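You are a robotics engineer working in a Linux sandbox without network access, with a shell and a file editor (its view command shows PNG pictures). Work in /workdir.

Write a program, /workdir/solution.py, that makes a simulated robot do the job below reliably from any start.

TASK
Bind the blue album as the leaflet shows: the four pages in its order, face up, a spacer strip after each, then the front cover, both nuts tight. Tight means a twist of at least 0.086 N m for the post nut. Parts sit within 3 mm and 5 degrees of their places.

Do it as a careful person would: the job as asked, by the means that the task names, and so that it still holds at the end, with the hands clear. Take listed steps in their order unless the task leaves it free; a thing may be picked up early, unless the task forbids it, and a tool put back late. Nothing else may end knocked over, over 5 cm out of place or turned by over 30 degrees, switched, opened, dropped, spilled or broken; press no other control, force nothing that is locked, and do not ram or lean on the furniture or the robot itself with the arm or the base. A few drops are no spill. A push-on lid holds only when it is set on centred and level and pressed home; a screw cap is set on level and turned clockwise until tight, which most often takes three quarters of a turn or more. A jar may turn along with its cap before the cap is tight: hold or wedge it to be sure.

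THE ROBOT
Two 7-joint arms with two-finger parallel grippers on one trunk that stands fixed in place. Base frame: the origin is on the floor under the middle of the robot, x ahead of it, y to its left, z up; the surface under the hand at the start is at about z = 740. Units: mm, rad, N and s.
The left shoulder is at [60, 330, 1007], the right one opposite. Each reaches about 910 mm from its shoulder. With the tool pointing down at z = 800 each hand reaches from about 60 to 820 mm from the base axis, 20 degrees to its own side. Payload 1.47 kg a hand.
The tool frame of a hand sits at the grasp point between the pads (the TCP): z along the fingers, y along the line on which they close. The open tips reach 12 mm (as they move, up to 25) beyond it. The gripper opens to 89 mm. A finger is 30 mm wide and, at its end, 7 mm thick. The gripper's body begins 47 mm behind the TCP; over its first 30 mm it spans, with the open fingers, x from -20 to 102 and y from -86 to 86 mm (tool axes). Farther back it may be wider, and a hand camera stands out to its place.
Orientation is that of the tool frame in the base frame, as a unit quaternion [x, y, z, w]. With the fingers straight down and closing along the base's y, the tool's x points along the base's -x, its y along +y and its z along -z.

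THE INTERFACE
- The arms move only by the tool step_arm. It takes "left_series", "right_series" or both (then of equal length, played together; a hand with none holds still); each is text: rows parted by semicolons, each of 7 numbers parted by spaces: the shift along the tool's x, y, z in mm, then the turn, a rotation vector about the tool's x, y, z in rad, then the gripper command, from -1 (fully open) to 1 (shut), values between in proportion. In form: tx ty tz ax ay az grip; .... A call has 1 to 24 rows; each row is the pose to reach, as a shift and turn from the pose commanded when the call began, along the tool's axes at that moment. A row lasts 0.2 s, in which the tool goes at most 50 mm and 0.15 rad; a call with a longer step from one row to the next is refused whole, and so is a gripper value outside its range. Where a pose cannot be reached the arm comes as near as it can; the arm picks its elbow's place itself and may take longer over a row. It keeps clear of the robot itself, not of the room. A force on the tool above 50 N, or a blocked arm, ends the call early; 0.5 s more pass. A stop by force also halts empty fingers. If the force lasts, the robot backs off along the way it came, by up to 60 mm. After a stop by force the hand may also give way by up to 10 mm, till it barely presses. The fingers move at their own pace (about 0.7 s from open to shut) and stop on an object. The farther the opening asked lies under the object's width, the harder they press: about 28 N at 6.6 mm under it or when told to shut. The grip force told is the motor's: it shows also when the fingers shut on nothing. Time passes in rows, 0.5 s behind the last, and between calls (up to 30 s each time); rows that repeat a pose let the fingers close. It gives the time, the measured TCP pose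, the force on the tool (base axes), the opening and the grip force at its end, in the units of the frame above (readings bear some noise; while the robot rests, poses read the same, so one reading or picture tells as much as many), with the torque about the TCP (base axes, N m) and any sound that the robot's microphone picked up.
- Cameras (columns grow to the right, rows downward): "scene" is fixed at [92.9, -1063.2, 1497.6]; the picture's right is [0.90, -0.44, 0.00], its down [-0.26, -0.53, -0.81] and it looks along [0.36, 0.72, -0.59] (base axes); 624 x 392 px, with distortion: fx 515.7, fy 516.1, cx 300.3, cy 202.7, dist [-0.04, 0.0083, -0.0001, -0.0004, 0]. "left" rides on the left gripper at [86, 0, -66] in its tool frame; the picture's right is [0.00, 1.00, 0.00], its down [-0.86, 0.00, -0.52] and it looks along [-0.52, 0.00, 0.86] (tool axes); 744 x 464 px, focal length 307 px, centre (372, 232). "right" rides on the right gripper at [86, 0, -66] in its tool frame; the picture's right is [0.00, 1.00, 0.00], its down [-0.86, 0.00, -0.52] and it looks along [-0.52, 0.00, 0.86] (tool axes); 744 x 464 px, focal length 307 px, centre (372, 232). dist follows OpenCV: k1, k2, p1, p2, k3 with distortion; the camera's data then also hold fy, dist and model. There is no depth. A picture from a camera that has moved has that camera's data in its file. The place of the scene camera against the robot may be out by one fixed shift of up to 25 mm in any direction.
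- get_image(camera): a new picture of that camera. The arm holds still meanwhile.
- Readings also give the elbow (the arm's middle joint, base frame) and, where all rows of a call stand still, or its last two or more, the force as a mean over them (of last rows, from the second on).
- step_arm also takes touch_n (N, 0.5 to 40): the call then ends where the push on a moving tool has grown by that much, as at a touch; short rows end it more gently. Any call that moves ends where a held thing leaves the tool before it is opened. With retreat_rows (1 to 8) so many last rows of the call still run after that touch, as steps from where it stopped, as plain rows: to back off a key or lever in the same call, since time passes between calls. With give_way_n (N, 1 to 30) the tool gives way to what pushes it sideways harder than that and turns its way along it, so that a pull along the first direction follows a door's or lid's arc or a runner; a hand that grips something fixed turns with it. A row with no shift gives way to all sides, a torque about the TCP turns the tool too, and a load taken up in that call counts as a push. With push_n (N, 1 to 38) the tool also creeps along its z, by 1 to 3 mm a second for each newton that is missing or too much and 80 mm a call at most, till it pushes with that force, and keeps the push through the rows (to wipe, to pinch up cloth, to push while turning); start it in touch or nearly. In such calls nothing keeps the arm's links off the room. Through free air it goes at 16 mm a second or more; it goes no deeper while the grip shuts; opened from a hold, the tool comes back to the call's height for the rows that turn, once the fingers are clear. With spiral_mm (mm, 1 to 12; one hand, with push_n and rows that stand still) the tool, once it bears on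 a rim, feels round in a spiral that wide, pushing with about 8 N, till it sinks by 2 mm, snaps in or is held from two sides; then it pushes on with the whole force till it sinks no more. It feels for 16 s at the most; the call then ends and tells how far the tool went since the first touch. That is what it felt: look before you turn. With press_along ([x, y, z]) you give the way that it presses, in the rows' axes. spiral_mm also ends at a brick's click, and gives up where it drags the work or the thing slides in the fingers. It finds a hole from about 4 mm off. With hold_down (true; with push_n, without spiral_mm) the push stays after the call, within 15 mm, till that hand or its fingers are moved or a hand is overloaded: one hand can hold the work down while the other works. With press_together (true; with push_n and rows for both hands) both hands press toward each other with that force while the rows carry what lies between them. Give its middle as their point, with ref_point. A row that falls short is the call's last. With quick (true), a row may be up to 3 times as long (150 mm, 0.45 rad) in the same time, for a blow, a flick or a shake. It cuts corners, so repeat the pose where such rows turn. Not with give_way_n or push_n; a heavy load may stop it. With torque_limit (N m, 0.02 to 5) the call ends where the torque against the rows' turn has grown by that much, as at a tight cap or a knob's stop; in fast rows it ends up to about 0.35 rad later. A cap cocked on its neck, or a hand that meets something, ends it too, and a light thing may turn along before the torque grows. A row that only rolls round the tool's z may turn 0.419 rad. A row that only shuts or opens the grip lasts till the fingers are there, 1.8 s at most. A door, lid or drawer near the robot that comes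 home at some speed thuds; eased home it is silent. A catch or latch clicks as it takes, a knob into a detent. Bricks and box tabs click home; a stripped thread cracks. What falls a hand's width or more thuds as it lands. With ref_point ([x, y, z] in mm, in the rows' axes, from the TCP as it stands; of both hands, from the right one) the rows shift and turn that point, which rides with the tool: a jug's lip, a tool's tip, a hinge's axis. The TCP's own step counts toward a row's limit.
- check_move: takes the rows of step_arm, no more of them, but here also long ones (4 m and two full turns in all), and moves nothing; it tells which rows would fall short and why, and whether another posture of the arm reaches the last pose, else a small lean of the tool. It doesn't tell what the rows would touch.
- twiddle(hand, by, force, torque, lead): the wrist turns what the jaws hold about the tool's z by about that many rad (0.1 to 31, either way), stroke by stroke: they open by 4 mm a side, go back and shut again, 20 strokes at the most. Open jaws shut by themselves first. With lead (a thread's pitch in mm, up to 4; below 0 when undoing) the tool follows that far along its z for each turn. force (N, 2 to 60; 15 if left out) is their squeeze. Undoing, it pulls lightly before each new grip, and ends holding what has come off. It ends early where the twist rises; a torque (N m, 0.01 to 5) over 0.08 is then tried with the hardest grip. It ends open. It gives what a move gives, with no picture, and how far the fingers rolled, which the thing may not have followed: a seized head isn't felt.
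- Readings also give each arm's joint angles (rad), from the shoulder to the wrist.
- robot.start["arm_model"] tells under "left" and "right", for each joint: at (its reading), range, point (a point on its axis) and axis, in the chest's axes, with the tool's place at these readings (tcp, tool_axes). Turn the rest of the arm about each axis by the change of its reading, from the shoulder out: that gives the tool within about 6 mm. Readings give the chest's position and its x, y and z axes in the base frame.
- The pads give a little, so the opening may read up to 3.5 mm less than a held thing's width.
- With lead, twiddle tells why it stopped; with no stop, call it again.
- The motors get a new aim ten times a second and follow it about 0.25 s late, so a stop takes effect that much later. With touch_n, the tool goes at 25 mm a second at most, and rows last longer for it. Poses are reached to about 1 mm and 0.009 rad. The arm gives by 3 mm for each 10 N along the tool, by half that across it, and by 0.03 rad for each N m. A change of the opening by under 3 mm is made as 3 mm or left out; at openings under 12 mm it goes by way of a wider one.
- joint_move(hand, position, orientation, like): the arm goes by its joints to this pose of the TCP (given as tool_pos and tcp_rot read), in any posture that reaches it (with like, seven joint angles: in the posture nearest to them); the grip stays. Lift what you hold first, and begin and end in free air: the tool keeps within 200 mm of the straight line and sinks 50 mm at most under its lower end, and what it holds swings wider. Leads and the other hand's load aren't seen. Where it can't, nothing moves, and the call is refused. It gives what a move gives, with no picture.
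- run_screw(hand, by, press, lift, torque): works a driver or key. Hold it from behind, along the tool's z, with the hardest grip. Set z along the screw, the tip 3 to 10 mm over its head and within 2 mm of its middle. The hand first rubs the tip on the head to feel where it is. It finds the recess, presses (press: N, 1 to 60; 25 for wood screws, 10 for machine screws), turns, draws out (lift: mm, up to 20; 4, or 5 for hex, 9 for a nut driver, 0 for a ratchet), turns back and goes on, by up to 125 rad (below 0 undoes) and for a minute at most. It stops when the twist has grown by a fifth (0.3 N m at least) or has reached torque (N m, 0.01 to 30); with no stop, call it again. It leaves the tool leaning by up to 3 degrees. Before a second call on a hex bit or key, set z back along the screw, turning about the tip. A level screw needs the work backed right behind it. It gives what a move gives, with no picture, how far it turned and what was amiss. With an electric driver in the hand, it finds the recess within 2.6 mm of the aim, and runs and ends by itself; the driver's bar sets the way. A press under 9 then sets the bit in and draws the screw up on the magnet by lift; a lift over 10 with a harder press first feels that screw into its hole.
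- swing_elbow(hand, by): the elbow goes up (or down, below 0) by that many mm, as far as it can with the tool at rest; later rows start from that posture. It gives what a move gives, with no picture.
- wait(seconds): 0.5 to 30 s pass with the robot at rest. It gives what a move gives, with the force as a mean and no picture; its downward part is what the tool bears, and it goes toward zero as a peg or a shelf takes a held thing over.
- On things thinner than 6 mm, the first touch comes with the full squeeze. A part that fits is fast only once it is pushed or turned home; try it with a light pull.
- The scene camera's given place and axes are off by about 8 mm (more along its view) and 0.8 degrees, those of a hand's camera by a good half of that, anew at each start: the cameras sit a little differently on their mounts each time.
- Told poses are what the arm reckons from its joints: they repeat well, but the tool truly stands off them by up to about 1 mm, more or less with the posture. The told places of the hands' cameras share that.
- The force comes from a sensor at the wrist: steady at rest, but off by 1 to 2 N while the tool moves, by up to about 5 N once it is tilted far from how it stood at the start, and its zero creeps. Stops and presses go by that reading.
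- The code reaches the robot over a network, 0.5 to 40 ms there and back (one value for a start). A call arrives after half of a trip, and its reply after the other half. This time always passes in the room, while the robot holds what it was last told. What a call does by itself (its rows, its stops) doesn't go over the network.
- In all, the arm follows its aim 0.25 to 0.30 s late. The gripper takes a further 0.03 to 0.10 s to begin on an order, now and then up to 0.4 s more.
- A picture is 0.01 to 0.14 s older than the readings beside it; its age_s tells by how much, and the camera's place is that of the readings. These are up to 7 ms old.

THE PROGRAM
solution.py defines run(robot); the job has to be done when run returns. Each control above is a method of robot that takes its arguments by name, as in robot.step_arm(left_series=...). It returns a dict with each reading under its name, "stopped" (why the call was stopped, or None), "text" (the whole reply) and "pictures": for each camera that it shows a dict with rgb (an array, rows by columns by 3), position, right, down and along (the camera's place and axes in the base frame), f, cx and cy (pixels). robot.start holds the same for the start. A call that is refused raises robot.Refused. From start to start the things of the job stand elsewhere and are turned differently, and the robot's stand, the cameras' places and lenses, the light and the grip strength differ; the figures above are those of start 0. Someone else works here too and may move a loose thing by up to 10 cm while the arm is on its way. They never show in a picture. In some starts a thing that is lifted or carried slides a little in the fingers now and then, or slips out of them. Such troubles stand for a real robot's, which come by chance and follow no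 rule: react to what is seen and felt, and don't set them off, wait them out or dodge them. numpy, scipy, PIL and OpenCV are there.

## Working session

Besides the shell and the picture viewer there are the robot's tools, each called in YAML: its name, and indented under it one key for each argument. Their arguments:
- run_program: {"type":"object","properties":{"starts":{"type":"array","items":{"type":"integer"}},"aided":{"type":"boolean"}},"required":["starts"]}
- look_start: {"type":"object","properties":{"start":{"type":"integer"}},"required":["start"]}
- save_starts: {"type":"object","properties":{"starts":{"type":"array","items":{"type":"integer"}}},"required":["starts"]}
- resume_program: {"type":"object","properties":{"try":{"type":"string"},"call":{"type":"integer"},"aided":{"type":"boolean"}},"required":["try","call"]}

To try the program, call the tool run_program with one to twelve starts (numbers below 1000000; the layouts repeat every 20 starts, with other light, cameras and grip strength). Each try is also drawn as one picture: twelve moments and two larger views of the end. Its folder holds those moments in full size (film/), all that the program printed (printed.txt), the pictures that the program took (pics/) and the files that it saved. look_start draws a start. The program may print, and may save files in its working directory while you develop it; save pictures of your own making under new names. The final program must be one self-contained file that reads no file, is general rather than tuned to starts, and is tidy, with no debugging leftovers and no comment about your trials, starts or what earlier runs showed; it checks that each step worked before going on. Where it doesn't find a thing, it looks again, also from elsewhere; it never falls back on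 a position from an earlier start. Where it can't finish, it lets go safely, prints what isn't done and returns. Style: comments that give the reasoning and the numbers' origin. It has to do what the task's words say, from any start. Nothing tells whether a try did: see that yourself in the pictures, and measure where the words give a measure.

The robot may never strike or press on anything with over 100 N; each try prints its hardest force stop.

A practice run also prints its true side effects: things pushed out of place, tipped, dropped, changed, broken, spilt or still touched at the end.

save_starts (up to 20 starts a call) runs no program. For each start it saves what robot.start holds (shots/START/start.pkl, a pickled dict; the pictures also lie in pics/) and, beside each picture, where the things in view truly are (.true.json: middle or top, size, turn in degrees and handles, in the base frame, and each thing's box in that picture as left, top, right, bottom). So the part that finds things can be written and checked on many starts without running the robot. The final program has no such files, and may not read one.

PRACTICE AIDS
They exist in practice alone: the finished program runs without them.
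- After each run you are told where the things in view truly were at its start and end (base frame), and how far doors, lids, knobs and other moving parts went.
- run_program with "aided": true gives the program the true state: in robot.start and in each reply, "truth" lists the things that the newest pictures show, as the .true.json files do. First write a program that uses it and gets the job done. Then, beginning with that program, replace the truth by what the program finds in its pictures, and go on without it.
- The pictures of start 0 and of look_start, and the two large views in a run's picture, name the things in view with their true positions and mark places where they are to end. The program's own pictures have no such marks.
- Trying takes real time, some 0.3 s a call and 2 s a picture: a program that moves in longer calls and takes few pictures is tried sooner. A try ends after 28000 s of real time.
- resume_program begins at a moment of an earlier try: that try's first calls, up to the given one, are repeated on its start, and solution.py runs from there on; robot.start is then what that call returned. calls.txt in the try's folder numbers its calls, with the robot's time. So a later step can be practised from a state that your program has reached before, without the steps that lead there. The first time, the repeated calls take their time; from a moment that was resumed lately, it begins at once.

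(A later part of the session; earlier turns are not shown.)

View /workdir/v/b.png

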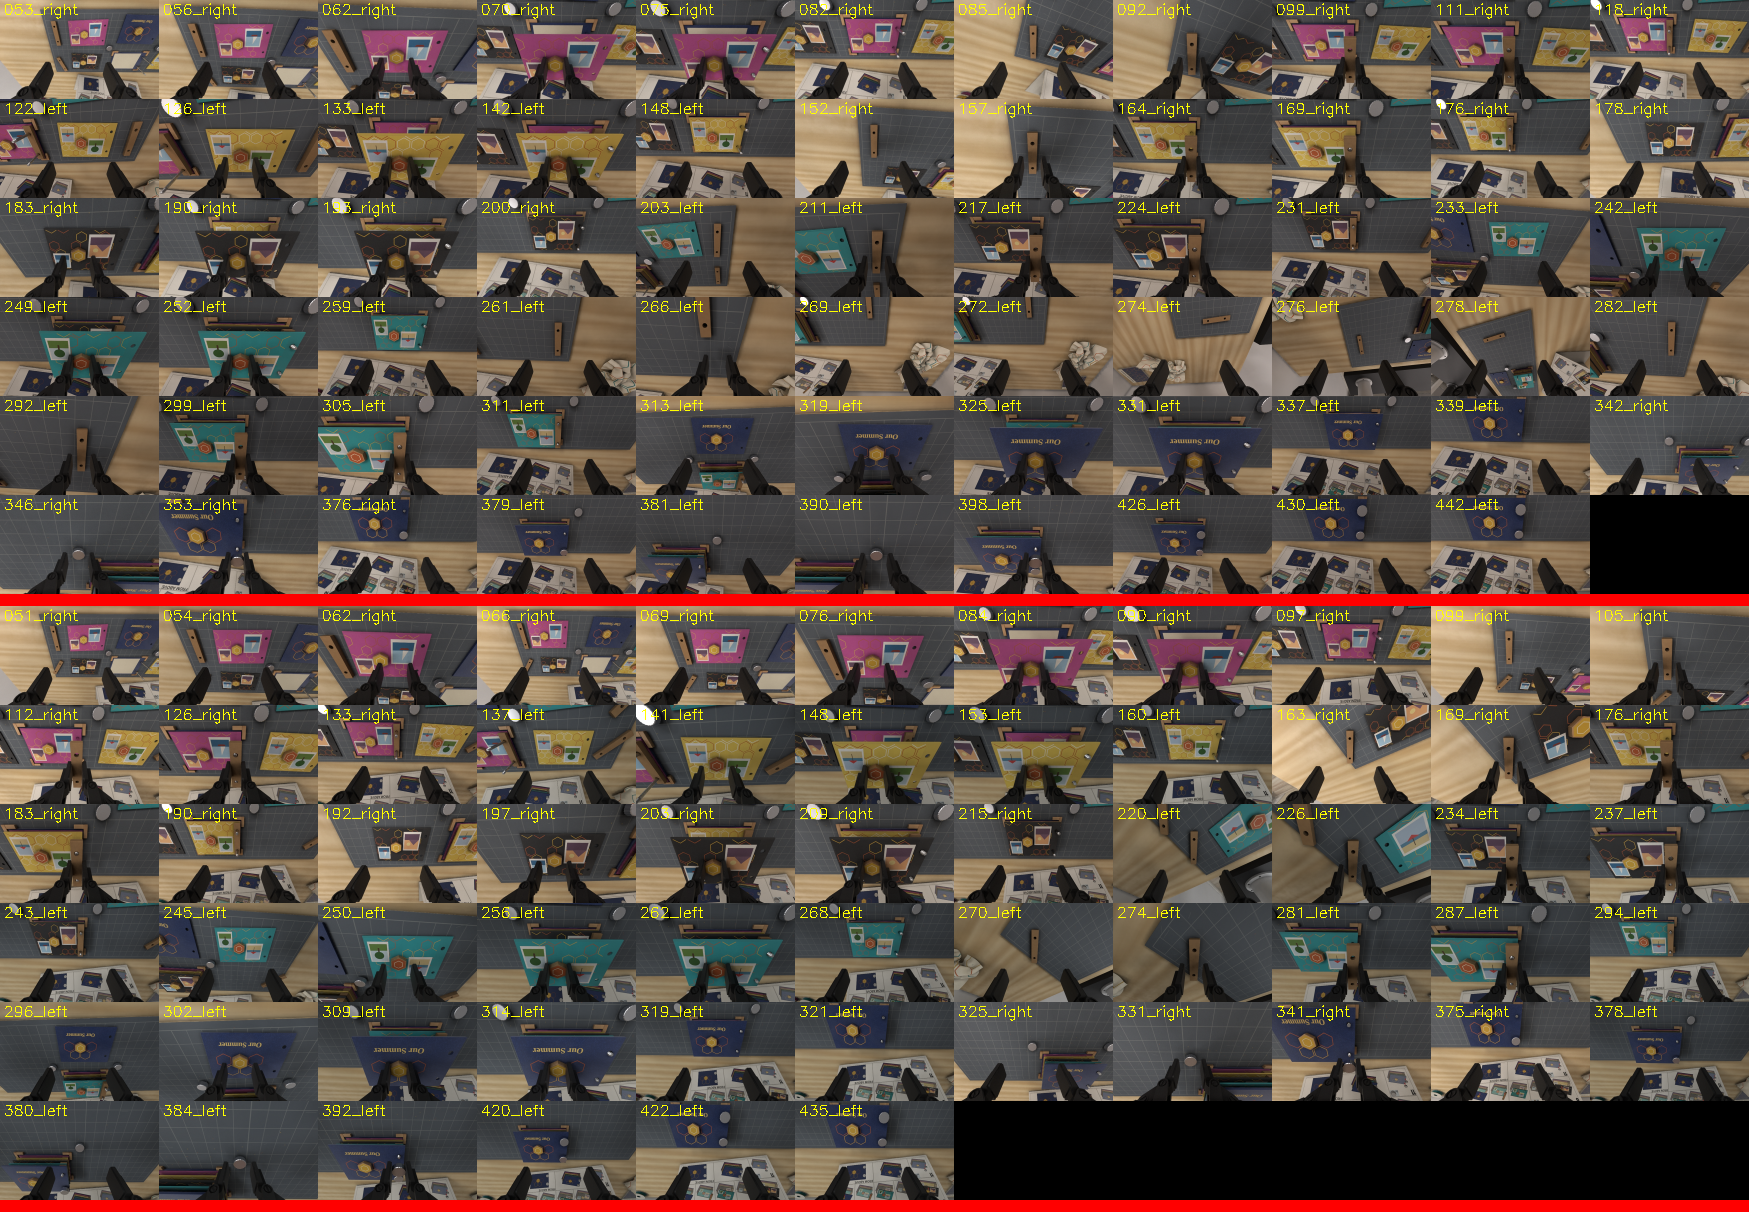

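View /workdir/v/c.png

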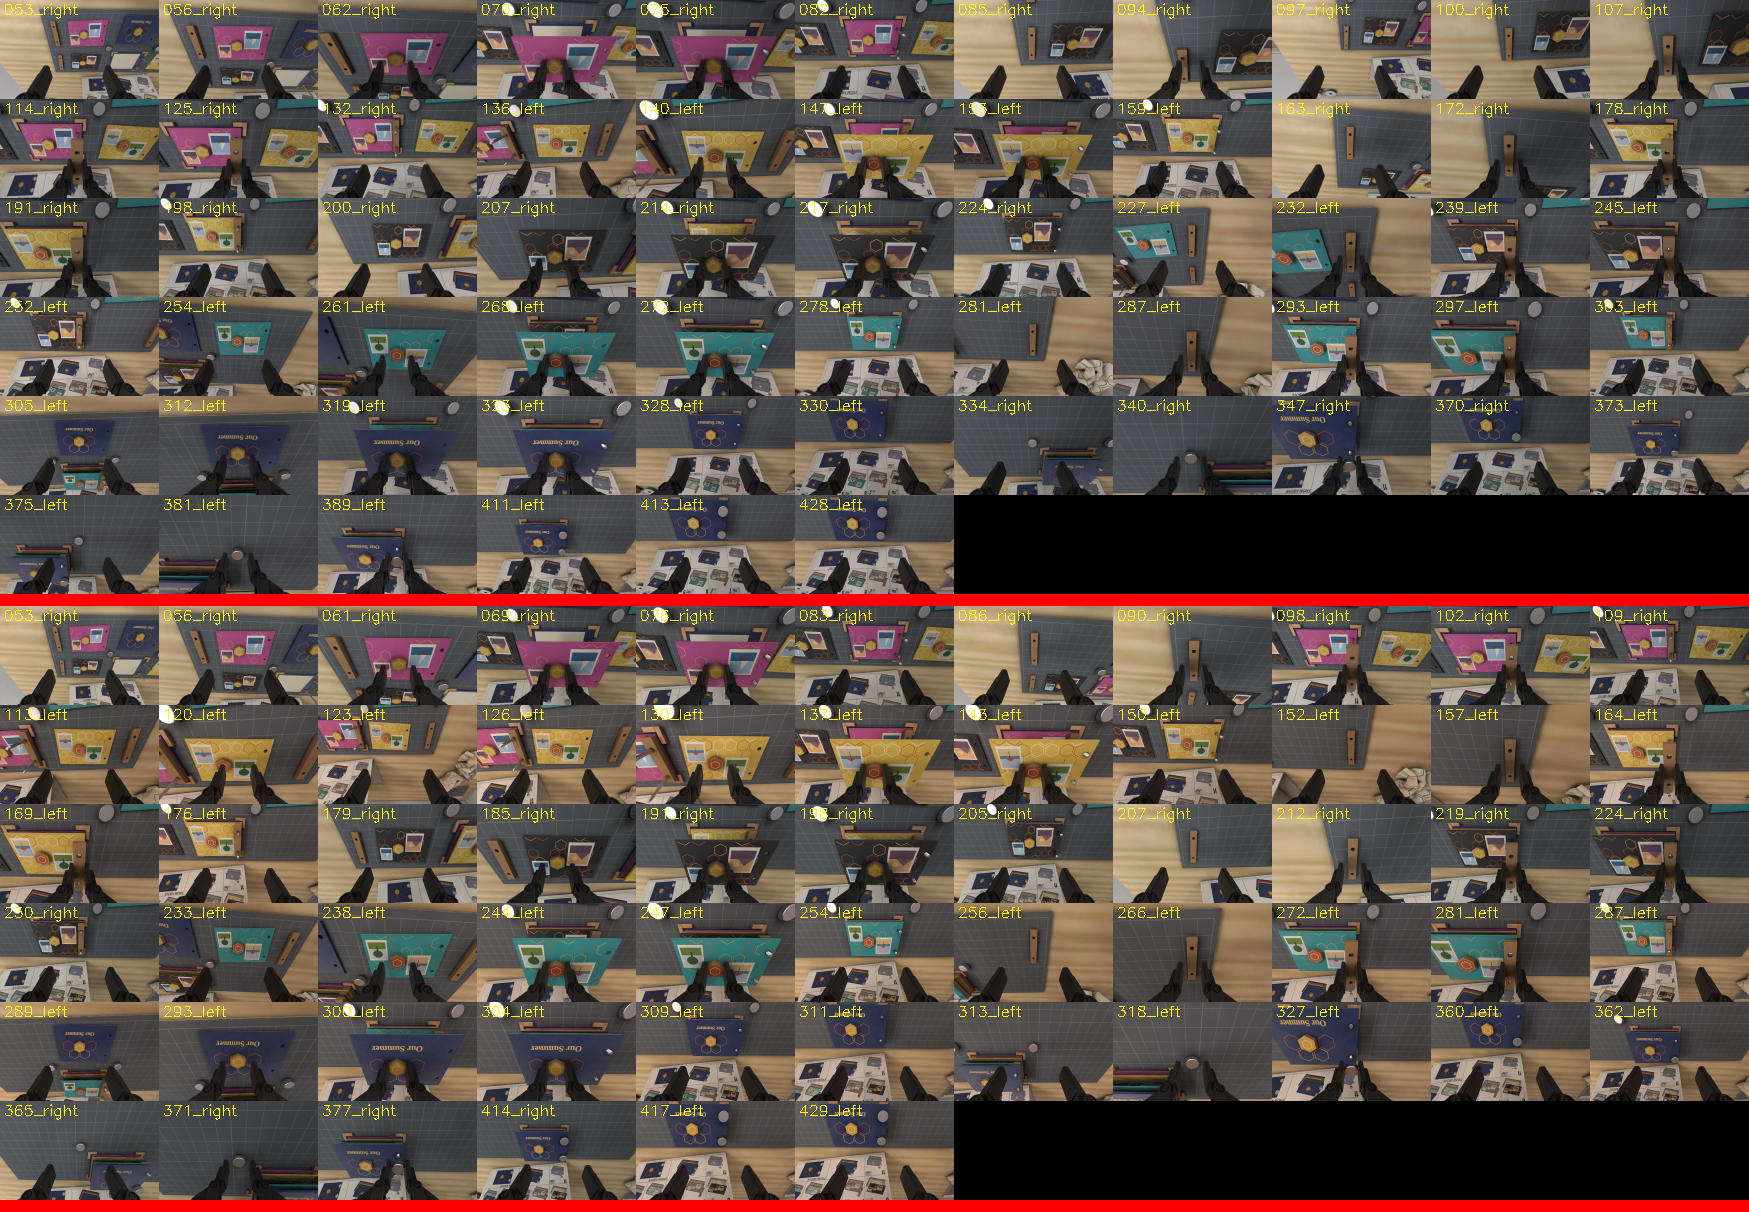

